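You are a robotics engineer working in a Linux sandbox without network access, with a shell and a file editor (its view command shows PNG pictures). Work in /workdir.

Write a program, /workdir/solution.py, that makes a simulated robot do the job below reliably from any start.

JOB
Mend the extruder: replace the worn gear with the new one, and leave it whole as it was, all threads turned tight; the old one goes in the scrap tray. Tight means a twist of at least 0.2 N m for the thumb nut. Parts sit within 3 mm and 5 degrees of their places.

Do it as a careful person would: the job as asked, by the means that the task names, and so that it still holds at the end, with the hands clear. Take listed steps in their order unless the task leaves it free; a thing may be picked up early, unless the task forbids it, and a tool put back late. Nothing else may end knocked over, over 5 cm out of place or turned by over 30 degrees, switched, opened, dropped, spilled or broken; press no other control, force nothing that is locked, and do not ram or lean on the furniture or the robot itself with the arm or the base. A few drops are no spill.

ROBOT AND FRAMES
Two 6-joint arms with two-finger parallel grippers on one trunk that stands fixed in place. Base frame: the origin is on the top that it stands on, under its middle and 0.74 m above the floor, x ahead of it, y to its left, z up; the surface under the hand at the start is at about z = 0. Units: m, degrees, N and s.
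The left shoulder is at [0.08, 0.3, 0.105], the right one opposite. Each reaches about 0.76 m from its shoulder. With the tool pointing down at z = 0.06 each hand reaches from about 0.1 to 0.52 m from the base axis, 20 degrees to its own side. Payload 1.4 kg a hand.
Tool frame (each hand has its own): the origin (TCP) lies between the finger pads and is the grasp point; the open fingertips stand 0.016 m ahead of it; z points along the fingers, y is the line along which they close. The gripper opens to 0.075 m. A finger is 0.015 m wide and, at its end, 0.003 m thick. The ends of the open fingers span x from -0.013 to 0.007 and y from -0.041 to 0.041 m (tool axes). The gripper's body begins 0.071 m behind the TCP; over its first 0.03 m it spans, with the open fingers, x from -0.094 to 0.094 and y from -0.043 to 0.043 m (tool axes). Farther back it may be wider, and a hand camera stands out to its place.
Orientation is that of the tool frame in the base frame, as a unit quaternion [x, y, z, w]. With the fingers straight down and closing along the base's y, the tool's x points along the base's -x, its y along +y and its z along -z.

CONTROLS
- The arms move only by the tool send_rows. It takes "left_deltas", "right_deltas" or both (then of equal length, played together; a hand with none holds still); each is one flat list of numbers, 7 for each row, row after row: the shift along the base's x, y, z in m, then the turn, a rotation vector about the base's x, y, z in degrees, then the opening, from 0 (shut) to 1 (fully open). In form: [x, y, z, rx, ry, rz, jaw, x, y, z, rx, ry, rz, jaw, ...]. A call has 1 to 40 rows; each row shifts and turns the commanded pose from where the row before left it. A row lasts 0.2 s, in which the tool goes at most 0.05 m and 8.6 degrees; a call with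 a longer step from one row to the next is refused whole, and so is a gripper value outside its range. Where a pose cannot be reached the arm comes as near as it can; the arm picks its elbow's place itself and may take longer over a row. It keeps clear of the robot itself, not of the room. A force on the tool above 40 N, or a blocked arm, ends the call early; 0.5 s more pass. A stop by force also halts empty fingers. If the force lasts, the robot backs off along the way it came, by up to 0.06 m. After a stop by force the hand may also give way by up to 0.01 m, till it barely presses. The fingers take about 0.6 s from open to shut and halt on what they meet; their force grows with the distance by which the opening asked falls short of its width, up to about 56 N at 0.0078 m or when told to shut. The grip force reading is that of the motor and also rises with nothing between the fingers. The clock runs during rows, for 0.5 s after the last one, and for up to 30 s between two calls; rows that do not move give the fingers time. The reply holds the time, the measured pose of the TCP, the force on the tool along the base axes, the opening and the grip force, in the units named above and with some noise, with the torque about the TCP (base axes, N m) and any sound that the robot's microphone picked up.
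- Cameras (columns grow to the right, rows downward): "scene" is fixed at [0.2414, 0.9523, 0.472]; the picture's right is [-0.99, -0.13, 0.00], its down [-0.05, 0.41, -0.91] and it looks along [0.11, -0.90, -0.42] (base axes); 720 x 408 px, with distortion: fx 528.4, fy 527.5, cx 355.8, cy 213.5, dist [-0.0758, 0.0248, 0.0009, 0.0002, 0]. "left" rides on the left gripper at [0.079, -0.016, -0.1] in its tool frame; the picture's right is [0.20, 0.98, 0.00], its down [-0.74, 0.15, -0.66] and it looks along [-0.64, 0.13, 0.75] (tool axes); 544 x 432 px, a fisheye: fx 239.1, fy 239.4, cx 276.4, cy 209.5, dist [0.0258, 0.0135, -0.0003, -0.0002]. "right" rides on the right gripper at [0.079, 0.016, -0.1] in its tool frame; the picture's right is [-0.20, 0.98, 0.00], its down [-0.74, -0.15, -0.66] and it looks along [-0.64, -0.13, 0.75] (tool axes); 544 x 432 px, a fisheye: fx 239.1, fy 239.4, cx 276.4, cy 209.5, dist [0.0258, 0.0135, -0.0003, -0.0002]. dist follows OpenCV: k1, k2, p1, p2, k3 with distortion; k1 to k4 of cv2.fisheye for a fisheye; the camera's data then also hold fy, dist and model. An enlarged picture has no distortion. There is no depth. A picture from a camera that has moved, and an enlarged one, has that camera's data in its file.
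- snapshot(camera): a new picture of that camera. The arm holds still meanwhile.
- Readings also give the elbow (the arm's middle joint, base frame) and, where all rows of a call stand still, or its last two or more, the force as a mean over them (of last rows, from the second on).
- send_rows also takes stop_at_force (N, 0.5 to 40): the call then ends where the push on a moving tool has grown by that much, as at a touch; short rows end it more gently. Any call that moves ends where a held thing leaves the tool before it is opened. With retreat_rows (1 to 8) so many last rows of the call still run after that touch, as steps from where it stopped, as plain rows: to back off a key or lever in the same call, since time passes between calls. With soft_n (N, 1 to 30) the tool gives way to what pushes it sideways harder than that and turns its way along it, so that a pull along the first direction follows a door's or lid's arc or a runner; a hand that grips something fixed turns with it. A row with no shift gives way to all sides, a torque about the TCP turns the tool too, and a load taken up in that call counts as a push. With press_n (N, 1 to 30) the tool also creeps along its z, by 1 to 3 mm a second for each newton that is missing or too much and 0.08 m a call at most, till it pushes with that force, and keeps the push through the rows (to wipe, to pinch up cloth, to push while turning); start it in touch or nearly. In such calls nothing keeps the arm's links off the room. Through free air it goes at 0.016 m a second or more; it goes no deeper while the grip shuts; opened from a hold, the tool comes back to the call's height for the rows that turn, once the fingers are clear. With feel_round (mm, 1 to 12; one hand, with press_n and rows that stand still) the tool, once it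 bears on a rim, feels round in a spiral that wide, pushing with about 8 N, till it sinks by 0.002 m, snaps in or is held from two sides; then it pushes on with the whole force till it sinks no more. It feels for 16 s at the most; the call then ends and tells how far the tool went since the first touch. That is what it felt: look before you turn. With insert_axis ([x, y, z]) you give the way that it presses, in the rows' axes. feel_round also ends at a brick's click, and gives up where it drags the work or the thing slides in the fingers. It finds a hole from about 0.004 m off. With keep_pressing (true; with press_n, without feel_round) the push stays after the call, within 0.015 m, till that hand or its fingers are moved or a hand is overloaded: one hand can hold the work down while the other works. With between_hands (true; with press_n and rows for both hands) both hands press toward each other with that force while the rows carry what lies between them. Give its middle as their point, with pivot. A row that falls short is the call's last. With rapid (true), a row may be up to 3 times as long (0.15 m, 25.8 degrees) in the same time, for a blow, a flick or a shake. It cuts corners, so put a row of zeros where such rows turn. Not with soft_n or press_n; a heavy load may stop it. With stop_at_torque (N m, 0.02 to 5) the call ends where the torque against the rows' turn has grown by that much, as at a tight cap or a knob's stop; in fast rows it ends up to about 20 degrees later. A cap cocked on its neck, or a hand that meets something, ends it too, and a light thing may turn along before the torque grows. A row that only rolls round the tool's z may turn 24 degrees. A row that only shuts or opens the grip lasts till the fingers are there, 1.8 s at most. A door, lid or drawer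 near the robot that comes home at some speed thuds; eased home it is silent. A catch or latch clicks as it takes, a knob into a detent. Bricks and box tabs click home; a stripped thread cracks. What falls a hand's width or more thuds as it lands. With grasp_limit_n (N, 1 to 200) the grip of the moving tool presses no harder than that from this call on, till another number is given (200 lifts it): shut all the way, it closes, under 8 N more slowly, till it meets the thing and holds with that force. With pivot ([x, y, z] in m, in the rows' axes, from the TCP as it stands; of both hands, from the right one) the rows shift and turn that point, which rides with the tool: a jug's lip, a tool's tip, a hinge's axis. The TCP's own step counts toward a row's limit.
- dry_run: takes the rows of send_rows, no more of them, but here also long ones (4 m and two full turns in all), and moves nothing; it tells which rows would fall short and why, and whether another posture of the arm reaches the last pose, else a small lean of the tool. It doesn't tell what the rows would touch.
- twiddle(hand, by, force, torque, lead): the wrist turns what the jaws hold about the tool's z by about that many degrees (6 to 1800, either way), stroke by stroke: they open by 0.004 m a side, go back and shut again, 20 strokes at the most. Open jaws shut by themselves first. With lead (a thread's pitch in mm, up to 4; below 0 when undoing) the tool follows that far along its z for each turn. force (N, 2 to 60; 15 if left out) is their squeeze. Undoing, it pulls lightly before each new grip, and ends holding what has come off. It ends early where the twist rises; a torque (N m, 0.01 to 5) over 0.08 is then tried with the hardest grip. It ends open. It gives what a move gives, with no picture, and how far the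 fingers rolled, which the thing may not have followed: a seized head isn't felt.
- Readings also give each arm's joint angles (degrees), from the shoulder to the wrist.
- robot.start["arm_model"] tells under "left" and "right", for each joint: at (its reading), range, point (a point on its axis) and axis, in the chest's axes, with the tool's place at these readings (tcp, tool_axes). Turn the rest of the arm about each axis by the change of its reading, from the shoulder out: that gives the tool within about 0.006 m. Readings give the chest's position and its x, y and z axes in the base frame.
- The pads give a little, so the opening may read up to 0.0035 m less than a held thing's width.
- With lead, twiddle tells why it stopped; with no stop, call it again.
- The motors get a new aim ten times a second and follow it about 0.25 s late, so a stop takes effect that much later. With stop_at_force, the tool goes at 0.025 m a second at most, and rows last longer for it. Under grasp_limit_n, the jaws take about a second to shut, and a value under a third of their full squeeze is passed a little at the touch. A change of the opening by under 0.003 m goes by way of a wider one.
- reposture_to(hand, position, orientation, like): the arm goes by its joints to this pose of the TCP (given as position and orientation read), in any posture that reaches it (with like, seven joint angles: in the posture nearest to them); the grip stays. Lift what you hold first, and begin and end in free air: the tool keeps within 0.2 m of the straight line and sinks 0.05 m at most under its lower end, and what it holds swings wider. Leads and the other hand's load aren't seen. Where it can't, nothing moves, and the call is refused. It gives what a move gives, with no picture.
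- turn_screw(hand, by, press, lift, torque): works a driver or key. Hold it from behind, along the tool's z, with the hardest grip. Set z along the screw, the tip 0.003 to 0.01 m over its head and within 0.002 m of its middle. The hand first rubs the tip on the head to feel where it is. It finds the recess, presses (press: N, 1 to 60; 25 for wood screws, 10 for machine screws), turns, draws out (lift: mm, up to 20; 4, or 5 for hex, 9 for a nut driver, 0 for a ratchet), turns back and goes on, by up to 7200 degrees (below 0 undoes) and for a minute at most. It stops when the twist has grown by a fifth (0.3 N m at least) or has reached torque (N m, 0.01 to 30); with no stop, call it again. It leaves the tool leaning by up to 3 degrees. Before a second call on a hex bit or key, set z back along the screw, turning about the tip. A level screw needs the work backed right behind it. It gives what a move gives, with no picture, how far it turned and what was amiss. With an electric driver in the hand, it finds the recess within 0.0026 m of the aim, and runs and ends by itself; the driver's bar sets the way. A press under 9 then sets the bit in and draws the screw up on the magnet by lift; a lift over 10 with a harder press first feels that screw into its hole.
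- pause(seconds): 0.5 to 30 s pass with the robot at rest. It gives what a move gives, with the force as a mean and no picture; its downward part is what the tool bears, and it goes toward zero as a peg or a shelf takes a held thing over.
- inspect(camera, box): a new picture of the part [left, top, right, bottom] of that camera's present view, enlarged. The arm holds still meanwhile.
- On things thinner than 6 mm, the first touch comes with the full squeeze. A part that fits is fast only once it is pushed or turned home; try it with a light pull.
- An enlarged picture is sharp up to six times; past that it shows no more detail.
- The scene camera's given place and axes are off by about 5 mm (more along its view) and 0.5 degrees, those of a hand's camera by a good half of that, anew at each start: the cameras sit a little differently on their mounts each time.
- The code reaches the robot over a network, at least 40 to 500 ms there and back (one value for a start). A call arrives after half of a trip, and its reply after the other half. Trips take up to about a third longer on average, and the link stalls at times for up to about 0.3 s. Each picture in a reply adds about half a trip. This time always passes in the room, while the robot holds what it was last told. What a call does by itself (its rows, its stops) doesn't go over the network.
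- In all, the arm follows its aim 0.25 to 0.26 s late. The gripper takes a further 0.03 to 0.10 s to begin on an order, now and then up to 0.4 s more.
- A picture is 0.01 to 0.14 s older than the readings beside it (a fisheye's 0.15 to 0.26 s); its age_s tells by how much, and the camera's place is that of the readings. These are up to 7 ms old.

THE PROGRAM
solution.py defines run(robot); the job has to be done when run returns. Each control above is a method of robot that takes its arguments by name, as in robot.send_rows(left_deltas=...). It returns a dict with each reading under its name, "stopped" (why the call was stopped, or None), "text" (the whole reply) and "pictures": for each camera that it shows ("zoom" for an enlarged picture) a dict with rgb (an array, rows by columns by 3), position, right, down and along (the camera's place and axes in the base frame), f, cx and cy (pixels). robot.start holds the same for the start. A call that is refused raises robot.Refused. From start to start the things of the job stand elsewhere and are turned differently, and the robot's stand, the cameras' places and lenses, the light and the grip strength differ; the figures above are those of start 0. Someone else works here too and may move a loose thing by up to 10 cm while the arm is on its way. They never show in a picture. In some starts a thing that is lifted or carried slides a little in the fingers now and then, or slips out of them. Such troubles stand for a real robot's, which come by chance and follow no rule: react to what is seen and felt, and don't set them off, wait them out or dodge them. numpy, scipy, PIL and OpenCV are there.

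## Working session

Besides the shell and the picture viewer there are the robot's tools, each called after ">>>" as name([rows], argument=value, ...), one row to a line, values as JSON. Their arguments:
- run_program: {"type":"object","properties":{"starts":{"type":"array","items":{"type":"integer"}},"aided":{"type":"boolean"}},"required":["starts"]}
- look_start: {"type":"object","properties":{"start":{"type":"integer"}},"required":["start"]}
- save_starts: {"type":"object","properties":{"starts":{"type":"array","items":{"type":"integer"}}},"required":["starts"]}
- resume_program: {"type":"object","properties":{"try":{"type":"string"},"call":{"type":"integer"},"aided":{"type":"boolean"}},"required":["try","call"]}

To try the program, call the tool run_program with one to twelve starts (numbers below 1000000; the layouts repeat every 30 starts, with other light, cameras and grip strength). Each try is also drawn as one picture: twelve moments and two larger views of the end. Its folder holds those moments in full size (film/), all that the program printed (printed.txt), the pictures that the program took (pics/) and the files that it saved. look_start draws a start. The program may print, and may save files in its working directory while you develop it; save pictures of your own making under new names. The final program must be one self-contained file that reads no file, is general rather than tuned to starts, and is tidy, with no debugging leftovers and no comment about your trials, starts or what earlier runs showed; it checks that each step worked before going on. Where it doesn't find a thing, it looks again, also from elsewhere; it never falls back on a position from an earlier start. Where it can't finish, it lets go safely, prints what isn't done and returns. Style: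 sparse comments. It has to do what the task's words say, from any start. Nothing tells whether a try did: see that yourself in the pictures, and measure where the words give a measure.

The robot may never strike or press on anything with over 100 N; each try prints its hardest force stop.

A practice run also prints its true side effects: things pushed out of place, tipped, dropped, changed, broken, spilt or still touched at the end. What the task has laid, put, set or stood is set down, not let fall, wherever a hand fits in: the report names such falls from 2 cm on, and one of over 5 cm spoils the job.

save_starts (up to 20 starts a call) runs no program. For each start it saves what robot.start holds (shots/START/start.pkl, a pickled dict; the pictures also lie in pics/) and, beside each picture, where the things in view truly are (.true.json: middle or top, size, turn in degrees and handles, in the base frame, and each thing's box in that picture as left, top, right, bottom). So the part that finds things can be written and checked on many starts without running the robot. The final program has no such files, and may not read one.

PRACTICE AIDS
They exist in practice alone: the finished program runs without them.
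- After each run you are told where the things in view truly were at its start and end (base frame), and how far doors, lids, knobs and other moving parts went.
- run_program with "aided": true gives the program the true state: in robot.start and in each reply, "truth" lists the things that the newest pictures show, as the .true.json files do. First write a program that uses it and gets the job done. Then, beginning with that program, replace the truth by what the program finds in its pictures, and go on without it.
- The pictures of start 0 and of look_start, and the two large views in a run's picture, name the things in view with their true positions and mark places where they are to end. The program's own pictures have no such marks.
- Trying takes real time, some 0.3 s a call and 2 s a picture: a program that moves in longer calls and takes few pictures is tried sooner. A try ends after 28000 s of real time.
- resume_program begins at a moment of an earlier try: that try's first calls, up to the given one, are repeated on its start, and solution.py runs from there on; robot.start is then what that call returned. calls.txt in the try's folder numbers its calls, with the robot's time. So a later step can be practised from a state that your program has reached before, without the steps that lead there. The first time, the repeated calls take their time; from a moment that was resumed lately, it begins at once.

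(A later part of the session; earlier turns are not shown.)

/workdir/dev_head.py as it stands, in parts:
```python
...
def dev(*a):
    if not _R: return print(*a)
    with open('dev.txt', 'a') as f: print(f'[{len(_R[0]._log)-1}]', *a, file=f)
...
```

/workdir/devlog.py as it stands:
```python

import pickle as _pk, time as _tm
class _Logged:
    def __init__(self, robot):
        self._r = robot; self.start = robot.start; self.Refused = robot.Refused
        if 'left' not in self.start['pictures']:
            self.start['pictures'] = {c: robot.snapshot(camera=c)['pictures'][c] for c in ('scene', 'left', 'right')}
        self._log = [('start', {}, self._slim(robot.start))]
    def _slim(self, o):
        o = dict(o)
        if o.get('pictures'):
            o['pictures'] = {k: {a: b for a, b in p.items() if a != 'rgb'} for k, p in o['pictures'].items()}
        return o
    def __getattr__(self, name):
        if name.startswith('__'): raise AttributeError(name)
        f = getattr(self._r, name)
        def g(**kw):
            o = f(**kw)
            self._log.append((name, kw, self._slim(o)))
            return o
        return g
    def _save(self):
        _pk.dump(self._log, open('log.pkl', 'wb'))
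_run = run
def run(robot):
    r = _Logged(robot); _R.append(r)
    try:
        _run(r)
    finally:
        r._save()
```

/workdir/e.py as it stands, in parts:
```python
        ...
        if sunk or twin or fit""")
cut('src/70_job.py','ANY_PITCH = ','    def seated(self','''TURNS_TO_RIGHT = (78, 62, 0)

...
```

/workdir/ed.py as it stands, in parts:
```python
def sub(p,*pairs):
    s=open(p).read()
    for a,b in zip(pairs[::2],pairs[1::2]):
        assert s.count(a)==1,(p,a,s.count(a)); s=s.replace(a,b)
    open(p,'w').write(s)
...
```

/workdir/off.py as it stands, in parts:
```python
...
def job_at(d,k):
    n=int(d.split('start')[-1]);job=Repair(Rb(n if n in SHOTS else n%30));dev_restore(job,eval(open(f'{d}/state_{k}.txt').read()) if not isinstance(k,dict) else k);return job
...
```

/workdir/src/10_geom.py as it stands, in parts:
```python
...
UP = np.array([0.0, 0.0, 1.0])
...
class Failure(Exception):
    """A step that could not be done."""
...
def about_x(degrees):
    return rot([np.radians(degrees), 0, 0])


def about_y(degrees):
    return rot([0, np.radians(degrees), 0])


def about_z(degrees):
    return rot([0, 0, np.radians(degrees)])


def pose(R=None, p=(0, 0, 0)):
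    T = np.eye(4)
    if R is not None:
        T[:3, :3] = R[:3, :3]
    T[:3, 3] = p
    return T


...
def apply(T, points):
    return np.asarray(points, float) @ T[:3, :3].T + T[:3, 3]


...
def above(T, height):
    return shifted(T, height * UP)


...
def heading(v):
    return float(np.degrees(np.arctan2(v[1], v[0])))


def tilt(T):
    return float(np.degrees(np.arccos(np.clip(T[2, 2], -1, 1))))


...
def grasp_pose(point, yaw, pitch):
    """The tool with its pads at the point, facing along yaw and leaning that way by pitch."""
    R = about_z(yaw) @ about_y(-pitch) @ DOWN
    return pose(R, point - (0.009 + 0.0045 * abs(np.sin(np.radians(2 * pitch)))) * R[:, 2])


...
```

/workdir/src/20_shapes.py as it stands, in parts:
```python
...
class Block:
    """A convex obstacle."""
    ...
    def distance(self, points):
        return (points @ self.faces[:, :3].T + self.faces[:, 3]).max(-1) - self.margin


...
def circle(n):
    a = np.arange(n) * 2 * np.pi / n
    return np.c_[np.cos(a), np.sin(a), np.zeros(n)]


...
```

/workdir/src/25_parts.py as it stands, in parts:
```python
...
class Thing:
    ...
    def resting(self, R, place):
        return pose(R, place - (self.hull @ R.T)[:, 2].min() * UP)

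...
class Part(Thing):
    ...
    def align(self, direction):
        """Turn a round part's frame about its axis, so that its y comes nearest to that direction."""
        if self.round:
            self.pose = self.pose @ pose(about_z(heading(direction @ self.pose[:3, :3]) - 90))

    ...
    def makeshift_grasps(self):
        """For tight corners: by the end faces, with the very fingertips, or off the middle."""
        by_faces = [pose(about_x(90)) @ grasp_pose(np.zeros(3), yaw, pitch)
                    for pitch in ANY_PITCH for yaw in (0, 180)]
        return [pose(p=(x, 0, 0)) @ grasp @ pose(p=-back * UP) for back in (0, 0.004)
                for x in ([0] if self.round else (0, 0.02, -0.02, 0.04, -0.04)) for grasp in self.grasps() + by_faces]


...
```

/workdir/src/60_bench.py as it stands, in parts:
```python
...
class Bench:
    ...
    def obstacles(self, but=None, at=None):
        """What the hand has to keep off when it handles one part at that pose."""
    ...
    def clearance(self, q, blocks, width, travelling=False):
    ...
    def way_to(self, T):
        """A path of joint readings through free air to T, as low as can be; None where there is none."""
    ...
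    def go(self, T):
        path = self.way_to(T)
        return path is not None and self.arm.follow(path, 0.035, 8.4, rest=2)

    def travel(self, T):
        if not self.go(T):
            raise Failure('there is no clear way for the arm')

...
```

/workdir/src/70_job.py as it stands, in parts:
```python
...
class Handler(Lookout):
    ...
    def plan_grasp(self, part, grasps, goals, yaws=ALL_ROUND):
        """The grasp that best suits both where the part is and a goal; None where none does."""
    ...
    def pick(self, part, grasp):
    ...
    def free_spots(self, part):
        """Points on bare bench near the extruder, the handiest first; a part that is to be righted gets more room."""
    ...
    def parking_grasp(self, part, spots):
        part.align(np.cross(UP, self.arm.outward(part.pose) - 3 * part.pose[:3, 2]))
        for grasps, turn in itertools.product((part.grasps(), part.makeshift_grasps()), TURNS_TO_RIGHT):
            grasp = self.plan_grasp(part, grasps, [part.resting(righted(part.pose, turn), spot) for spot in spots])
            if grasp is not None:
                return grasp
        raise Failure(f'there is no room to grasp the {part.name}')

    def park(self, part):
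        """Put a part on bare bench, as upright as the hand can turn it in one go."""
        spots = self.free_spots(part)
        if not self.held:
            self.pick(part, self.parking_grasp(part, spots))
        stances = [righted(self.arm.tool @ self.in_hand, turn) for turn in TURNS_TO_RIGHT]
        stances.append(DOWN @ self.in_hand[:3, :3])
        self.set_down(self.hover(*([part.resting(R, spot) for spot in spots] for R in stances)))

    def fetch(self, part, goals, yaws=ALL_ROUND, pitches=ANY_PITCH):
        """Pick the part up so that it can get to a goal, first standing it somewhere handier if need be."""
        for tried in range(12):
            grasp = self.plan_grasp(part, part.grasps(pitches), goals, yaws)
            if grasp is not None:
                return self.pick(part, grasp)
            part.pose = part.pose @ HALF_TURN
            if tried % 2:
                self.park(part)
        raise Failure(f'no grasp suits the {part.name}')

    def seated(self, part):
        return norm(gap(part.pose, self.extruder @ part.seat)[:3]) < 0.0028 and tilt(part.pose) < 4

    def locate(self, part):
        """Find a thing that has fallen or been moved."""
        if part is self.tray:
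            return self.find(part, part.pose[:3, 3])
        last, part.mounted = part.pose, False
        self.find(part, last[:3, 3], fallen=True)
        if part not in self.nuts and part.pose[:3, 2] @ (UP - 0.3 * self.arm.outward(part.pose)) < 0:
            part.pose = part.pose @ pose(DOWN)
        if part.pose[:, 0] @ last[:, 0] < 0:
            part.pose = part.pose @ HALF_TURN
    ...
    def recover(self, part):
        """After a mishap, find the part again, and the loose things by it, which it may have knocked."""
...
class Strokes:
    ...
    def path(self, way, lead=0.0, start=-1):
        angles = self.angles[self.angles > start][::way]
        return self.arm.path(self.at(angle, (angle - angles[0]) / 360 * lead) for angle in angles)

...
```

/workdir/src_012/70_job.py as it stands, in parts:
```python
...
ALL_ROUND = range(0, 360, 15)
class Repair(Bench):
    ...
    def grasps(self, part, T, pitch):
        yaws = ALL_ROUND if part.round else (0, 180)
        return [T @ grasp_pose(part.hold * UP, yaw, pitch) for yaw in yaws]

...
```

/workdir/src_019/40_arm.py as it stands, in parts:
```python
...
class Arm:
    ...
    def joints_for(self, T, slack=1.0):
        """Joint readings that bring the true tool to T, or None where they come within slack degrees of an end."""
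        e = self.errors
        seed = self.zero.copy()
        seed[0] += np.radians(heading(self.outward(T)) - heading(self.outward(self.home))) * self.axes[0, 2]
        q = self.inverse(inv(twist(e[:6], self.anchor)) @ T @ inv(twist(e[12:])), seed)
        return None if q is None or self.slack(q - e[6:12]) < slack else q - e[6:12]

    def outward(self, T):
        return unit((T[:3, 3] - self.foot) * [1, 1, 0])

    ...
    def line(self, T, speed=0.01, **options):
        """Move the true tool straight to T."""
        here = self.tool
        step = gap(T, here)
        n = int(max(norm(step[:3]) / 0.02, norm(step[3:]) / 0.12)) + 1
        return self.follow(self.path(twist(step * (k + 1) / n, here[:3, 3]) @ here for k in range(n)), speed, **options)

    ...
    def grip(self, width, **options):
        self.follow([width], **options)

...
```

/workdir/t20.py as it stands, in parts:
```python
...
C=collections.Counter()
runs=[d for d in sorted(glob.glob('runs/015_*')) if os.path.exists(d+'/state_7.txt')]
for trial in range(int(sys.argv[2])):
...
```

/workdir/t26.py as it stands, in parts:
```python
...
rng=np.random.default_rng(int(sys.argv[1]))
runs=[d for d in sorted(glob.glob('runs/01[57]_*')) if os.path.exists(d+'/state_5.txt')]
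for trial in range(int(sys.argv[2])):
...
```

```bash
cd /workdir && cat > /tmp/p.py <<'E'
exec(open('ed.py').read())
sub('src/70_job.py','''                return grasp
        raise Failure(f'there is no room to grasp the {part.name}')
''','''                return grasp
        return None

    def plan_shove(self, part):
        """The first and the last pose of shut fingers that push the part toward open bench."""
        blocks, middle, hull = self.obstacles(part, part.pose), part.pose[:3, 3], apply(part.pose, part.hull)
        body, itself = (hull + hull[:, None]) / 2, Block(hull)

        def room(shift):
            return min(block.distance(body + shift + 0.003 * UP).min() for block in blocks)

        def clear(T, *more):
            q = self.arm.joints_for(T, 1.5)
            return q is not None and self.clearance(q, [*blocks, *more], 0) > 0.001

        for length in (0.055, 0.035):
            for way in sorted(circle(48), key=lambda way: -room(length * way)):
                if min(room(share * length * way) for share in (0.25, 0.5, 0.75)) < min(room(0), 0) - 0.002:
                    continue
                start = middle - (((middle - hull) @ way).max() + 0.013) * way + max(0, 0.014 - middle[2]) * UP
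                for pitch, yaw in itertools.product((0, 20, 40), ALL_ROUND):
                    first, *rest = (grasp_pose(start + s * length * way, heading(-way) + yaw, pitch) for s in (0, 0.5, 1))
                    if clear(first, itself) and all(map(clear, [*rest, above(first, 0.04)])):
                        dev('shove', part.name, length, round(heading(way)), yaw, pitch, f'{room(0):.3f} > {room(0.8 * length * way):.3f}')  #DEV
                        return first, rest[-1]
        raise Failure(f'there is no room to get at the {part.name}')

    def shove(self, part):
        first, last = self.plan_shove(part)
        self.arm.grip(0.001)
        self.travel(above(first, 0.04))
        if self.arm.line(first, stop_at_force=15):
            self.arm.line(last, stop_at_force=15)
        self.recover(part)
''','''        """Put a part on bare bench, as upright as the hand can turn it in one go."""
        spots = self.free_spots(part)
        if not self.held:
            self.pick(part, self.parking_grasp(part, spots))
''','''        """Put a part on bare bench, as upright as the hand can turn it in one go; one that is hemmed in is pushed."""
        spots = self.free_spots(part)
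        if not self.held:
            grasp = self.parking_grasp(part, spots)
            if grasp is None:
                return self.shove(part)
            self.pick(part, grasp)
''')
E
python3 /tmp/p.py; cat > t27.py <<'E'
exec(open('off.py').read())
_dev=dev;dev=lambda *a: a[0]=='shove' and print(*a[2:],end=' ')
rng=np.random.default_rng(int(sys.argv[1]))
runs=[d for d in sorted(glob.glob('runs/01[57]_*')) if os.path.exists(d+'/state_7.txt')];N=0
for trial in range(int(sys.argv[2])):
    d=runs[rng.integers(len(runs))];k=[4,5,5,6][trial%4];job=job_at(d,k);part={4:job.new,5:job.cover,6:job.nuts[0]}[k];blocks=job.obstacles(part)
    for b in blocks: b.margin=0
    pts=(part.hull+part.hull[:,None]).reshape(-1,3)/2 if part.round else np.array(list(itertools.product(np.linspace(-.052,.052,30),np.linspace(-.022,.022,14),(-.005,.005))))
    # slide toward a wall until touching
    W=[job.extruder,job.tray.pose,job.leaflet.pose][0 if trial%4==1 else rng.integers(3 if part.round else 2)]
    while 1:
        s=rng.choice([-1,1]) if W is not job.leaflet.pose else -1;V=W@pose(about_z(90*rng.integers(2)*(W is job.tray.pose)))
        R=about_x(-s*rng.uniform(50,75)) if trial%4==1 else about_z(rng.normal()*5) if k==5 else about_z(rng.uniform(0,360))@about_y(90)
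        x=rng.uniform(-.03,.03)*(4 if W is job.leaflet.pose else 1)
        for y in np.arange(.03 if W is not job.leaflet.pose else .09,.125,.001):
            part.pose=part.resting(about_z(heading(V[:,0]))@R,apply(V,[x,s*y,0])*[1,1,0]+.0003*UP)
            if min(b.distance(apply(part.pose,pts)).min() for b in blocks)>0: break
        else: 
            if rng.random()<.2: W=job.extruder
            continue
        break
    t=time.time();spots=job.free_spots(part);part.align(np.cross(UP, job.arm.outward(part.pose) - 3 * part.pose[:3, 2]))
    if any(job.plan_grasp(part,g,[part.resting(part.pose[:3,:3],s) for s in spots]) is not None for g in (part.grasps(),part.makeshift_grasps())): N+=1;continue
    print(d[9:],part.name,round(tilt(part.pose)),'ETL'[[W is w for w in (job.extruder,job.tray.pose,job.leaflet.pose)].index(True)],round(y,3),end=': ');t=time.time()
    try:
        a,b=job.plan_shove(part);job.arm.width=0;print(job.way_to(above(a,.04)) is not None,end=' ')
    except Failure: print('NONE',end=' ')
    print(round(time.time()-t),flush=True)
print(N,'graspable')
E
(timeout 560 python3 -u t27.py 0 48 >o1.txt 2>&1 & timeout 560 python3 -u t27.py 1 48 > o2.txt 2>&1; wait); cat o1.txt o2.txt
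```

```text
start3 new gear 90 T 0.065: 0.055 45 180 40 -0.000 > 0.005 True 24
start17 cover 65 E 0.038: 0.055 38 75 0 0.004 > 0.005 True 11
start7 first thumb nut 90 T 0.075: 0.055 -45 165 40 0.000 > 0.000 True 22
start10 cover 53 E 0.043: 0.055 142 285 0 0.001 > 0.007 True 3
start24 cover 0 E 0.063: 0.055 -45 165 20 0.000 > 0.003 True 1
start25 first thumb nut 90 L 0.104: 0.055 15 45 40 0.002 > 0.012 True 15
start25 new gear 90 L 0.106: 0.055 158 300 40 0.002 > 0.015 True 12
start19 cover 70 E 0.035: 0.055 -45 30 0 0.003 > 0.003 True 7
start11 first thumb nut 90 T 0.066: 0.055 30 30 0 0.000 > 0.012 True 11
start1 cover 66 E 0.038: 0.055 60 135 40 0.005 > 0.011 True 6
start9 new gear 90 T 0.066: 0.055 120 15 0 0.000 > 0.012 True 3
start0 cover 57 E 0.042: 0.055 53 0 0 0.002 > 0.007 True 5
start3 cover 0 T 0.092: 0.055 -15 180 20 -0.000 > 0.025 True 14
start28 first thumb nut 90 T 0.081: 0.055 -60 180 20 -0.000 > 0.015 True 7
start14 new gear 90 T 0.082: 0.055 -60 210 40 -0.000 > 0.015 True 8
start7 cover 73 E 0.035: 0.055 -135 210 40 0.002 > 0.002 True 8
start0 cover 69 E 0.036: 0.055 45 0 0 0.004 > 0.004 True 7
start8 cover 0 T 0.088: 0.055 105 15 0 -0.000 > 0.014 True 9
start3 first thumb nut 90 T 0.079: 0.055 142 0 20 -0.000 > 0.005 True 8
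start8 cover 0 E 0.058: 0.055 82 45 0 0.001 > 0.006 True 0
start8 cover 0 T 0.093: NONE 6
27 graspable
start9 new gear 90 T 0.081: 0.055 60 255 0 0.000 > 0.017 True 9
start21 cover 71 E 0.035: 0.055 135 345 0 0.003 > 0.003 True 8
start28 cover 0 T 0.073: 0.055 30 135 20 -0.000 > 0.011 True 15
start12 new gear 90 T 0.067: 0.055 -120 345 20 -0.000 > 0.011 True 7
start10 cover 57 E 0.042: 0.055 142 285 0 0.002 > 0.007 True 3
start23 first thumb nut 90 T 0.081: 0.055 -128 0 20 0.000 > 0.007 True 2
start10 new gear 90 T 0.082: 0.055 -150 15 0 -0.000 > 0.011 True 9
start3 cover 63 E 0.038: 0.055 53 165 40 0.003 > 0.004 True 6
start8 cover 0 T 0.075: 0.055 53 240 0 0.001 > 0.011 True 7
start21 cover 50 E 0.043: 0.055 135 75 40 0.000 > 0.000 True 9
start27 cover 0 T 0.088: 0.055 -45 210 40 -0.001 > -0.000 True 29
start23 cover 75 E 0.035: NONE 15
start17 cover 0 E 0.058: 0.055 60 300 0 0.001 > 0.001 True 1
start12 new gear 90 T 0.082: 0.055 -22 150 40 0.000 > 0.017 True 12
start9 cover 59 E 0.039: 0.055 -38 150 40 0.003 > 0.004 True 11
start23 cover 67 E 0.037: 0.055 -135 285 40 0.004 > 0.004 True 5
start9 first thumb nut 90 T 0.077: 0.055 45 240 0 0.000 > 0.006 True 11
start28 new gear 90 T 0.078: 0.055 -60 195 20 -0.000 > 0.011 True 6
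start24 cover 65 E 0.038: 0.055 142 285 0 0.004 > 0.005 True 6
start16 cover 0 T 0.074: 0.055 -68 0 0 -0.000 > 0.016 True 9
start11 cover 68 E 0.036: 0.055 -135 0 0 0.003 > 0.003 True 11
start3 cover 0 E 0.058: 0.055 -142 30 0 0.001 > 0.000 True 0
start1 new gear 90 T 0.08: 0.055 -30 150 40 0.000 > 0.011 True 18
start11 cover 0 T 0.089: 0.055 158 0 20 -0.000 > 0.018 True 2
start8 cover 70 E 0.035: 0.055 -90 255 0 0.003 > 0.003 True 6
start7 cover 0 T 0.073: 0.055 38 180 40 -0.001 > 0.004 True 19
start7 first thumb nut 90 T 0.066: 0.055 60 150 40 -0.000 > 0.012 True 13
21 graspable
```

```bash
cd /workdir && ls && cat build.sh final.sh ex8.py && wc -l src/*
```

```text
__pycache__
an.py
base0.py
build.sh
dev_head.py
devlog.py
e.py
ed.py
ex1.py
ex2.py
ex3.py
ex4.py
ex5.py
ex6.py
ex7.py
ex8.py
ex9.py
final.sh
items.pkl
lay.py
lg.py
mont.py
o1.txt
o2.txt
off.py
pics
runs
shape0.py
shots
sol_019.py
solution.py
src
src_012
src_014
src_016
src_019
st.py
start0
t1.py
t10.py
t11.py
t12.py
t13.py
t14.py
t15.py
t16.py
t17.py
t18.py
t19.py
t2.py
t20.py
t21.py
t22.py
t23.py
t24.py
t25.py
t26.py
t27.py
t3.py
t4.py
t5.py
t6.py
t7.py
t8.py
t9.py
v
views009.pkl
#!/bin/bash
cat src/*.py dev_head.py "$@" devlog.py > solution.py; python3 -m py_compile solution.py; date
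#!/bin/bash
python3 - <<'P'
import glob,re
s='\n\n\n'.join(''.join(l for l in open(f) if not l.rstrip().endswith('#DEV')).strip() for f in sorted(glob.glob('src/*.py')))+'\n'
open('solution.py','w').write(s)
assert not re.search(r'\bdev[_(]|fmt\(|truth|debug',s)
import ast,collections
t=ast.parse(s);words=collections.Counter(re.findall(r'\w+',s))
for n in ast.walk(t):
    name=getattr(n,'name',None) or (n.id if isinstance(n,ast.Name) and isinstance(n.ctx,ast.Store) else n.attr if isinstance(n,ast.Attribute) and isinstance(n.ctx,ast.Store) else None)
    if name and words[name.split('.')[0]]<2: print('unused',name)
for i,l in enumerate(s.split('\n')):
    if len(l)>120: print(i+1,len(l),l)
print(s.count('\n'),'lines')
P
date
_P, _MAX, _WHICH = 0.35, 3, None
_travel = Bench.travel
_rng, _drops = [], []
def _dropping_travel(self, T):
    arm = self.arm; r = arm.robot
    if not _rng: _rng.append(np.random.default_rng(int(abs(self.extruder[:2, 3].sum()) * 1e7)))
    if not self.held or len(_drops) >= _MAX or _rng[0].random() > _P or norm((T - arm.tool)[:2, 3]) < 0.05 or (_WHICH and _WHICH not in self.held.name):
        return _travel(self, T)
    send = r.__getattr__('send_rows'); key = arm.side + '_deltas'
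    def fake(**kw):
        del r.__dict__['send_rows']
        rows = np.array(kw[key]).reshape(-1, 7); k = int(_rng[0].integers(0, max(1, len(rows) - 4)))
        rows = rows[:k + 4]; rows[k:, 6] = (self.held.width + 0.012) / 0.075
        rows = np.vstack([rows, [[0] * 6 + [rows[-1, 6]]] * 2])[:40]
        aim = arm.aim
        for d in rows: aim = twist(np.r_[d[:3], np.radians(d[3:6])], aim[:3, 3]) @ aim
        send(**{key: rows.ravel().tolist()})
        o = dict(send(**{key: [0.0] * 7})); arm.note(o); g = gap(arm.reading, aim)
        send(**{key: [*g[:3], *np.degrees(g[3:]), 0.0]})
        _drops.append(0); dev('DROP', self.held.name, np.round(arm.tool[:3, 3], 3))
        o['stopped'] = 'test drop of the ' + self.held.name
        return o
    r.__dict__['send_rows'] = fake
    try:
        return _travel(self, T)
    finally:
        r.__dict__.pop('send_rows', None)
Bench.travel = _dropping_travel
  125 src/10_geom.py
  185 src/20_shapes.py
  136 src/25_parts.py
  259 src/30_vision.py
  216 src/40_arm.py
  317 src/60_bench.py
  499 src/70_job.py
 1737 total
```

```bash
cd /workdir && cat src/70_job.py
```

```text
# ---------------------------------------------------------------- picking and placing

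FIRM, HARDEST = 35, 200
TURNS_TO_RIGHT = (78, 62, 40, 0)


class Handler(Lookout):
    def grips(self, width):
        return -0.004 < self.arm.width - width < 0.002

    def holds(self):
        return self.held is not None and self.grips(self.held.width_in(inv(self.in_hand)))

    def check_hold(self):
        """Make sure that the part is in the fingers, and see how it lies there."""
        arm, part = self.arm, self.held
        if not self.holds():
            raise Failure(f'the {part.name} has left the fingers')
        guess, axes = arm.tool @ self.in_hand, self.in_hand[:3, :3] ** 2
        picture = arm.picture(part.surroundings(guess, 0.011))
        for mm, degrees in (((6, 0.7, 7), (1.5, 14, 1.5)), ((12, 1.5, 12), (5, 35, 5))):
            fit = match(picture, part.shapes, [guess], part.span(mm @ axes, degrees @ axes), self.scenery(part))
            dev_draw(fit, 'held')  #DEV
            dev('held', part.name, f'{fit.quality:.2f}', fit.count, fmt(gap(inv(guess) @ fit.pose, np.eye(4))))  #DEV
            if fit.quality > 0.58:
                self.in_hand = inv(arm.tool) @ fit.pose
                return

    def placing(self, part, grasp, goals, yaws=ALL_ROUND):
        """The ease and the tool's pose with which a part so grasped gets to a goal, turned by any of the yaws."""
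        blocks, best = self.obstacles(part, goals[0]), (-np.inf, None)
        tips = apply(grasp, np.vstack(finger_hulls(part.width_in(grasp) + PLAY)))
        for rank, goal in enumerate(goals):
            overhang = max(0, 0.0003 - apply(goal, tips)[:, 2].min())
            for yaw in yaws if overhang < 0.012 else ():
                place = pose(about_z(yaw) @ goal[:3, :3], goal[:3, 3] + overhang * UP)
                # A part that lies with its top away from the arm cannot be righted.
                averted = max(0, place[:3, 2] @ self.arm.outward(place))
                ease = self.ease(part, place, grasp, blocks) - 0.02 * rank - 100 * overhang - averted
                if ease > best[0]:
                    best = ease, place @ grasp
            if best[0] > 1.5:
                break
        return best

    def plan_grasp(self, part, grasps, goals, yaws=ALL_ROUND):
        """The grasp that best suits both where the part is and a goal; None where none does."""
        here = above(part.pose, max(0, -apply(part.pose, part.hull)[:, 2].min()))
        blocks, options, there, best = self.obstacles(part, here), [], {}, (-np.inf, None)
        for grasp in grasps:
            T, ease = here @ grasp, self.ease(part, here, grasp, blocks)
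            if ease > -np.inf:
                awkward = (180 - tilt(T)) / 60 + 3 * abs(T[2, 1]) + 20 * norm(grasp[:3, 3])
                options.append((ease - awkward + (part.mounted or self.in_sight(part, above(T, 0.04))), grasp))
        for ease, grasp in sorted(options, key=lambda option: -option[0]):
            if ease + 2.1 <= best[0]:
                break
            case = tuple(((goals[0] @ grasp)[2] if part.round else grasp.ravel()).round(4))
            if case not in there:
                there[case] = self.placing(part, grasp, goals, yaws)[0]
            if ease + there[case] > best[0]:
                best = ease + there[case], grasp
                note = f'lean {180 - tilt(here @ grasp):.0f}>{180 - tilt(goals[0] @ grasp):.0f} w {part.width_in(grasp):.3f}', np.round(grasp[:3, 3] * 1000), round(ease, 2), round(there[case], 2)  #DEV
        dev('plan', part.name, f'tilt {tilt(here):.0f}>{tilt(goals[0]):.0f}', best[1] is not None and ' '.join(map(str, note)))  #DEV
        return best[1]

    def take(self, part):
        part.align(self.arm.tool[:3, 1])
        self.held, self.in_hand = part, inv(self.arm.tool) @ part.pose

    def pick(self, part, grasp):
        arm = self.arm
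        arm.grip(part.width_in(grasp) + PLAY)
        self.travel(above(part.pose @ grasp, 0.04))
        if part.mounted:
            self.look()
        elif self.in_sight(part, arm.tool) > 0.5 and not self.measure(part):
            raise Failure(f'the {part.name} is not where it was')
        T = part.pose @ grasp
        arm.steer(T, [0.02])
        if not arm.line(T, stop_at_force=20):
            raise Failure(f'the fingers met something on their way to the {part.name}')
        arm.grip(0, grasp_limit_n=FIRM)
        dev('gripped', arm.width, fmt(gap(arm.tool, T)), arm.force)  #DEV
        if not self.grips(part.width_in(grasp)):
            raise Failure(f'the fingers missed the {part.name}')
        self.take(part)
        arm.line(above(T, part.rise(T)), 0.005)
        part.mounted = False
        self.check_hold()

    def release(self, T):
        arm, part = self.arm, self.held
        part.pose = arm.tool @ self.in_hand
        arm.line(pose(T, (*T[:2, 3], arm.tool[2, 3] - 0.0005)))
        arm.grip(part.width_in(inv(self.in_hand)) + PLAY)
        self.held = None
        arm.line(above(T, part.rise(T)))

    def free_spots(self, part):
        """Points on bare bench near the extruder, the handiest first; a part that is to be righted gets more room."""
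        blocks, picture = self.obstacles(part), self.overview()
        centre, radius = self.extruder[:3, 3], norm(part.hull[0])
        spots = centre + grid(*[np.arange(-0.3, 0.31, 0.02)] * 2)
        room = np.min([block.distance(spots + h * UP) for block in blocks for h in (0.004, 0.1)], 0) - radius
        cramped = np.maximum((0.05 if tilt(part.pose) < 30 else 0.1) - room, 0)
        stretch = np.maximum(np.abs(np.linalg.norm(spots - self.arm.foot, axis=1) - 0.29) - 0.06, 0)
        uv = picture.pixels(spots[:, None] + np.vstack([circle(12), circle(6) / 2]) * (radius + 0.01))
        clutter = ((1 - picture.sample(picture.tones['wood'], uv)) * picture.shows(uv)).mean(1)
        cost = np.linalg.norm(spots - centre, axis=1) + 0.1 * clutter + 3 * cramped + 2 * stretch
        return spots[np.argsort(cost + (room < 0.02) + (spots[:, 0] < 0.08))[:24:2]]

    def hover(self, *choices):
        """Carry the held part to above a goal of the first list that has one in reach, and tell its pose there."""
        for goals in choices:
            T = self.placing(self.held, inv(self.in_hand), goals)[1]
            if T is not None and self.go(above(T, 0.04)):
                return T @ self.in_hand
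        raise Failure(f'the {self.held.name} lies badly in the fingers')

    def set_down(self, goal):
        arm, part = self.arm, self.held
        self.check_hold()
        T = goal @ inv(self.in_hand)
        if not arm.line(above(T, 0.008), stop_at_force=20) or not arm.lower(T, 0.008, -0.012):
            raise Failure(f'the {part.name} does not come to rest where it should')
        self.release(T)
        if tilt(goal) > 8 or not self.measure(part):
            self.locate(part)

    def parking_grasp(self, part, spots):
        part.align(np.cross(UP, self.arm.outward(part.pose) - 3 * part.pose[:3, 2]))
        for grasps, turn in itertools.product((part.grasps(), part.makeshift_grasps()), TURNS_TO_RIGHT):
            grasp = self.plan_grasp(part, grasps, [part.resting(righted(part.pose, turn), spot) for spot in spots])
            if grasp is not None:
                return grasp
        return None

    def plan_shove(self, part):
        """The first and the last pose of shut fingers that push the part toward open bench."""
        blocks, middle, hull = self.obstacles(part, part.pose), part.pose[:3, 3], apply(part.pose, part.hull)
        body, itself = (hull + hull[:, None]) / 2, Block(hull)

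        def room(shift):
            return min(block.distance(body + shift + 0.003 * UP).min() for block in blocks)

        def clear(T, *more):
            q = self.arm.joints_for(T, 1.5)
            return q is not None and self.clearance(q, [*blocks, *more], 0) > 0.001

        for length in (0.055, 0.035):
            for way in sorted(circle(48), key=lambda way: -room(length * way)):
                if min(room(share * length * way) for share in (0.25, 0.5, 0.75)) < min(room(0), 0) - 0.002:
                    continue
                start = middle - (((middle - hull) @ way).max() + 0.013) * way + max(0, 0.014 - middle[2]) * UP
                for pitch, yaw in itertools.product((0, 20, 40), ALL_ROUND):
                    first, *rest = (grasp_pose(start + s * length * way, heading(-way) + yaw, pitch) for s in (0, 0.5, 1))
                    if clear(first, itself) and all(map(clear, [*rest, above(first, 0.04)])):
                        dev('shove', part.name, length, round(heading(way)), yaw, pitch, f'{room(0):.3f} > {room(0.8 * length * way):.3f}')  #DEV
                        return first, rest[-1]
        raise Failure(f'there is no room to get at the {part.name}')

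    def shove(self, part):
        first, last = self.plan_shove(part)
        self.arm.grip(0.001)
        self.travel(above(first, 0.04))
        if self.arm.line(first, stop_at_force=15):
            self.arm.line(last, stop_at_force=15)
        self.recover(part)

    def park(self, part):
        """Put a part on bare bench, as upright as the hand can turn it in one go; one that is hemmed in is pushed."""
        spots = self.free_spots(part)
        if not self.held:
            grasp = self.parking_grasp(part, spots)
            if grasp is None:
                return self.shove(part)
            self.pick(part, grasp)
        stances = [righted(self.arm.tool @ self.in_hand, turn) for turn in TURNS_TO_RIGHT]
        stances.append(DOWN @ self.in_hand[:3, :3])
        self.set_down(self.hover(*([part.resting(R, spot) for spot in spots] for R in stances)))

    def fetch(self, part, goals, yaws=ALL_ROUND, pitches=ANY_PITCH):
        """Pick the part up so that it can get to a goal, first standing it somewhere handier if need be."""
            grasp = self.plan_grasp(part, part.grasps(pitches), goals, yaws)
            if grasp is not None:
                return self.pick(part, grasp)
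            part.pose = part.pose @ HALF_TURN
            if tried % 2:
                self.park(part)
        raise Failure(f'no grasp suits the {part.name}')

    def seated(self, part):
        return norm(gap(part.pose, self.extruder @ part.seat)[:3]) < 0.0028 and tilt(part.pose) < 4

    def locate(self, part):
        """Find a thing that has fallen or been moved."""
        if part is self.tray:
            return self.find(part, part.pose[:3, 3])
        last, part.mounted = part.pose, False
        self.find(part, last[:3, 3], fallen=True)
        if part not in self.nuts and part.pose[:3, 2] @ (UP - 0.3 * self.arm.outward(part.pose)) < 0:
            part.pose = part.pose @ pose(DOWN)
        if part.pose[:, 0] @ last[:, 0] < 0:
            part.pose = part.pose @ HALF_TURN
        offset = gap(part.pose, self.extruder @ part.seat)
        part.mounted = norm(offset[:2]) < 0.004 and offset[2] < part.depth
        if self.seated(part) and part not in self.nuts:
            part.pose = self.extruder @ part.seat

    def let_go(self):
        """Free the hand: what it carries is set down, anything else is left where it is."""
        arm, part = self.arm, self.held
        if self.holds() and not part.mounted:
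            self.back_off()
            self.check_hold()
            return self.park(part)
        if part:
            part.pose, self.held = arm.tool @ self.in_hand, None
        if arm.jaw == 0 and arm.width > 0.003:
            arm.grip(arm.width + 0.012)
        self.back_off()

    def recover(self, part):
        """After a mishap, find the part again, and the loose things by it, which it may have knocked."""
        self.let_go()
        self.arm.grip(FULL_OPENING)
        self.locate(part)
        for thing in self.known(part):
            near = Block(apply(thing.pose, thing.hull)).distance(apply(part.pose, part.hull)).min() < 0.04
            if near and not thing.mounted and thing is not self.leaflet and not self.measure(thing):
                self.locate(thing)


# ---------------------------------------------------------------- the job

THREAD_PITCH = 0.001
ENTRY = 0.006


class Repair(Handler):
    def steps(self):
        return [*((f'take the {part.name} off', self.take_off, part) for part in (*self.nuts, self.cover)),
                ('put the worn gear in the scrap tray', self.scrap, self.worn),
                *((f'fit the {part.name}', self.slide_on, part) for part in (self.new, self.cover)),
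                *((f'screw the {nut.name} on tight', self.screw_on, nut) for nut in self.nuts)]

    def attempt(self, step, part):
        for tried in range(8):
            try:
                if tried:
                    self.recover(part)
                return step(part)
            except Failure as trouble:
                dev('TROUBLE', trouble)  #DEV
                if tried == 7:
                    raise
                print(f'Trying again: {trouble}.')

    def take_off(self, part):
        if part.mounted and part in self.nuts:
            self.unscrew(part)
        for _ in range(4):
            if self.held or tilt(part.pose) > 10 or part.pose[2, 3] > 0.02:
                self.park(part)

    def find_gear_side(self):
        """With the cover off it shows which way round the extruder stands."""
        for roll in (0, 60, -60):
            if not self.go(self.over_extruder(0.125, roll)):
                continue
            picture, scores = self.arm.picture(apply(self.extruder, EXTRUDER_VIEW)), []
            for T in (self.extruder, self.extruder @ HALF_TURN):
                fit = match(picture, self.assembly(), [T], spread(3, 0.7), self.scenery(extruder=False))
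                scores.append(fit.quality + picture.share('purple', apply(fit.pose @ self.worn.seat, self.worn.hull)))
                dev('side', fit.quality, scores[-1])  #DEV
            if np.ptp(scores) > 0.1:
                if scores[1] > scores[0]:
                    self.extruder = self.extruder @ HALF_TURN
                    self.worn.pose = self.extruder @ self.worn.seat
                    for part in (self.cover, *self.nuts):
                        part.seat = HALF_TURN @ part.seat
                return
        raise Failure('the worn gear does not show')

    def tray_places(self, part):
        spots = sorted(grid((-0.03, 0, 0.03), (-0.018, 0, 0.018)), key=norm)
        return [part.resting(np.eye(3), apply(self.tray.pose, spot + TRAY_FLOOR * UP)) for spot in spots]

    def scrap(self, gear):
        if self.seated(gear):
            self.find_gear_side()
        if not self.in_tray(gear.pose[:3, 3]):
            self.fetch(gear, self.tray_places(gear))
            for _ in range(3):
                place = shifted(self.hover(self.tray_places(gear)), -self.tray.pose[:3, 3])
                if self.measure(self.tray):
                    self.set_down(shifted(place, self.tray.pose[:3, 3]))
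                    break
                self.locate(self.tray)
        if self.held or not self.in_tray(gear.pose[:3, 3]):
            raise Failure(f'the {gear.name} is not in the tray')

    def enter(self, T):
        """Lead the held part onto the end of its stud or shaft; T is the tool's pose with the part seated."""
        arm, part = self.arm, self.held
        seat = T @ self.in_hand

        def entered():
            return (arm.tool @ self.in_hand)[2, 3] < seat[2, 3] + part.depth - 0.0036

        self.travel(above(T, part.depth + 0.012))
        for offset in [np.zeros(3), np.zeros(3), *0.0012 * circle(4)]:
            for heights in ((0.007, 0.004), (0.0015,)):
                self.look()
                self.check_hold()
                T = shifted(seat, offset) @ inv(self.in_hand)
                arm.steer(above(T, part.depth), heights)
            arm.lower(above(T, part.depth), 0.0015, -ENTRY)
            for radius in (0.0012, 0.002):
                if not entered():
                    arm.wiggle(radius)
                    dev('wiggled', fmt(gap(arm.tool, above(T, part.depth))), arm.force)  #DEV
            if entered():
                self.check_hold()
            if entered():
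                part.mounted = True
                return seat @ inv(self.in_hand)
            arm.line(above(T, part.depth + 0.01))
        raise Failure(f'the {part.name} does not go on')

    def check_seat(self, part):
        """Make sure by eye that a part that was let go on the extruder sits in its place."""
        for again in (False, True):
            part.pose = self.extruder @ part.seat
            if again and self.go(self.over_extruder(0.13)):
                self.look()
            if self.measure(part) and self.seated(part):
                part.pose = self.extruder @ part.seat
                return
        raise Failure(f'the {part.name} does not sit right')

    def slide_on(self, part):
        arm, seat, yaws = self.arm, [self.extruder @ part.seat], ALL_ROUND if part.round else [0]
        if not self.seated(part):
            self.fetch(part, seat, yaws, (0, 8, 15, 25, -15))
            T = self.placing(part, inv(self.in_hand), seat, yaws)[1]
            if T is None:
                raise Failure(f'the {part.name} lies badly in the fingers')
            T = self.enter(T)
            if not arm.lower(T, part.depth - ENTRY, 0.002, 0.005):
                arm.lower(T, 0.002, -0.004)
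            self.release(T)
        self.check_seat(part)

    def stroke_range(self, nut):
        """The pitch of the tool and the yaws through which it can turn this nut."""
        place = pose(p=(self.extruder @ nut.seat)[:3, 3])
        blocks, facing, best = self.obstacles(nut), heading(self.arm.outward(place)), (0, 0, [])
        for pitch in (0, 4, 8, 12):
            fits = [(yaw, self.ease(nut, place, grasp_pose(nut.hold * UP, yaw, pitch), blocks) > -np.inf)
                    for yaw in facing + np.arange(-119, 120, 14)]
            for ok, group in itertools.groupby(fits, lambda fit: fit[1]):
                yaws = [yaw for yaw, _ in group]
                if ok and len(yaws) - pitch / 3 > best[0]:
                    best = len(yaws) - pitch / 3, pitch, yaws
        if len(best[2]) < 4:
            raise Failure(f'there is no room to turn the {nut.name}')
        return best[1:]

    def unscrew(self, nut):
        arm, strokes = self.arm, Strokes(self, nut)
        strokes.height = max(0.0, nut.pose[2, 3] - strokes.seat[2, 3] - 0.001)
        arm.grip(nut.width + PLAY)
        self.travel(strokes.at(0, 0.03))
        self.look()
        arm.steer(strokes.at(0), (0.015, 0))
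        for stroke in itertools.count():
            arm.grip(0, grasp_limit_n=FIRM if stroke else HARDEST, rest=0)
            if not self.grips(nut.width) or strokes.height > nut.depth:
                raise Failure(f'the {nut.name} does not come off')
            arm.follow(strokes.path(1, THREAD_PITCH), turn=16)
            strokes.height += strokes.sweep / 360 * THREAD_PITCH
            nut.pose = above(strokes.seat, strokes.height)
            dev(f'{strokes.height*1000:.1f}', arm.width, arm.force, arm.moment, fmt(gap(arm.tool, strokes.at(strokes.sweep))))  #DEV
            if strokes.height > 0.0045:
                self.take(nut)
                before = arm.tool[2, 3]
                arm.line(strokes.at(strokes.sweep, 0.005))
                dev('pull', arm.force, arm.tool[2, 3] - before)  #DEV
                if arm.tool[2, 3] - before > 0.003 and self.grips(nut.width):
                    break
                arm.line(strokes.at(strokes.sweep), rest=0)
                self.held = None
            arm.follow([nut.width + PLAY] + strokes.path(-1), turn=16)
        arm.line(strokes.at(strokes.sweep, 0.021 - strokes.height))
        nut.mounted = False
        self.check_hold()

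    def screw_on(self, nut):
        arm, strokes = self.arm, Strokes(self, nut)
        if nut.mounted:
            self.unscrew(nut)
        else:
            self.fetch(nut, [strokes.seat], pitches=[strokes.pitch])

        def carrying(angle, height):
            return pose(about_z(strokes.first + angle), strokes.seat[:3, 3] + height * UP) @ inv(self.in_hand)

        angles = [a for a in strokes.angles[::-1] if arm.joints_for(carrying(a, nut.depth + 0.007)) is not None]
        if len(angles) < 4:
            raise Failure(f'the {nut.name} lies badly in the fingers')
        self.enter(carrying(angles[0], 0))
        strokes.height = (arm.tool @ self.in_hand)[2, 3] - strokes.seat[2, 3]
        dev('thread starts', strokes.height)  #DEV
        path = [arm.joints_for(carrying(a, strokes.height - 0.002)) for a in strokes.angles[::-1] if a <= angles[0]]
        arm.line(carrying(angles[0], strokes.height - 0.002))
        arm.follow(itertools.takewhile(lambda q: q is not None, path), turn=16)
        self.held, nut.pose = None, arm.tool @ self.in_hand
        self.run_down(nut, strokes)
        arm.grip(nut.width + PLAY)
        arm.line(strokes.at(strokes.angle(), 0.02))
        self.check_seat(nut)

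    def run_down(self, nut, strokes):
        """Turn a nut that has caught its thread until the twist rises, then tighten it."""
        arm, idle = self.arm, []
        while strokes.height > -0.003:
            strokes.height -= (strokes.sweep - strokes.angle()) / 360 * THREAD_PITCH
            arm.follow([nut.width + PLAY] + strokes.path(1, start=strokes.angle()), turn=16)
            if len(idle) > 2 and idle[-1] - np.median(idle[:-1]) > 0.15:
                if self.tighten(strokes, np.median(idle[:-1])):
                    return
                idle.pop()
                continue
            arm.grip(0, grasp_limit_n=FIRM, rest=0)
            if not self.grips(nut.width) or len(idle) > 60:
                break
            free = arm.follow(strokes.path(-1, 2 * THREAD_PITCH), turn=16, stop_at_torque=0.3)
            idle.append(strokes.torque(0) if free else 1.0)
            dev(f'{strokes.height*1000:.1f}', arm.width, arm.force, arm.moment, fmt(gap(arm.tool, strokes.at(0))), idle[-1])  #DEV
        raise Failure(f'the {nut.name} does not get tight')

    def tighten(self, strokes, idle):
        self.arm.grip(0, grasp_limit_n=HARDEST)
        torques = [0.0]
        for angle in np.arange(strokes.sweep - 8, max(0, strokes.sweep - 120), -5):
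            self.arm.line(strokes.at(angle))
            torques.append(strokes.torque(angle) - idle)
            dev('tighten', angle, self.arm.width, self.arm.force, self.arm.moment, f'{strokes.angle() - angle:.2f} {torques[-1]:.2f}')  #DEV
            if min(torques[-2:]) > 0.4:
                return True
        return np.mean(torques[-3:]) > 0.3


class Strokes:
    """The hand's poses as it turns a thumb nut; angles run from 0 to sweep, the way that undoes it."""

    def __init__(self, job, nut):
        self.arm, self.seat, self.hold, self.height = job.arm, job.extruder @ nut.seat, nut.hold, 0.0
        self.pitch, yaws = job.stroke_range(nut)
        dev('strokes', self.pitch, len(yaws))  #DEV
        self.first, self.sweep, self.angles = yaws[0], yaws[-1] - yaws[0], np.array(yaws) - yaws[0]

    def at(self, angle, lift=0.0):
        point = self.seat[:3, 3] + (self.hold + max(self.height, 0) + lift) * UP
        return grasp_pose(point, self.first + angle, self.pitch)

    def angle(self):
        middle = self.sweep / 2
        return (heading(-self.arm.tool[:, 0]) - self.first - middle + 180) % 360 - 180 + middle

    def path(self, way, lead=0.0, start=-1):
        angles = self.angles[self.angles > start][::way]
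        return self.arm.path(self.at(angle, (angle - angles[0]) / 360 * lead) for angle in angles)

    def torque(self, angle):
        """The twist on the nut, from the motors' reading and from how far the soft wrist lags behind angle."""
        return (self.arm.moment[2] + (self.angle() - angle) / 6.5) / 2


def run(robot):
    job = Repair(robot)
    steps = job.steps()
    try:
        job.survey()
        while steps:
            dev_state(job, 8 - len(steps))  #DEV
            job.attempt(*steps[0][1:])
            steps.pop(0)
        print('The extruder is mended.')
    except (Failure, robot.Refused) as trouble:
        print(f'Giving up: {trouble}. Not done: {"; ".join(step[0] for step in steps)}.')
    try:
        job.let_go()
        job.travel(job.arm.home)
    except (Failure, robot.Refused) as trouble:
        print(f'The hand stays where it is: {trouble}.')
```

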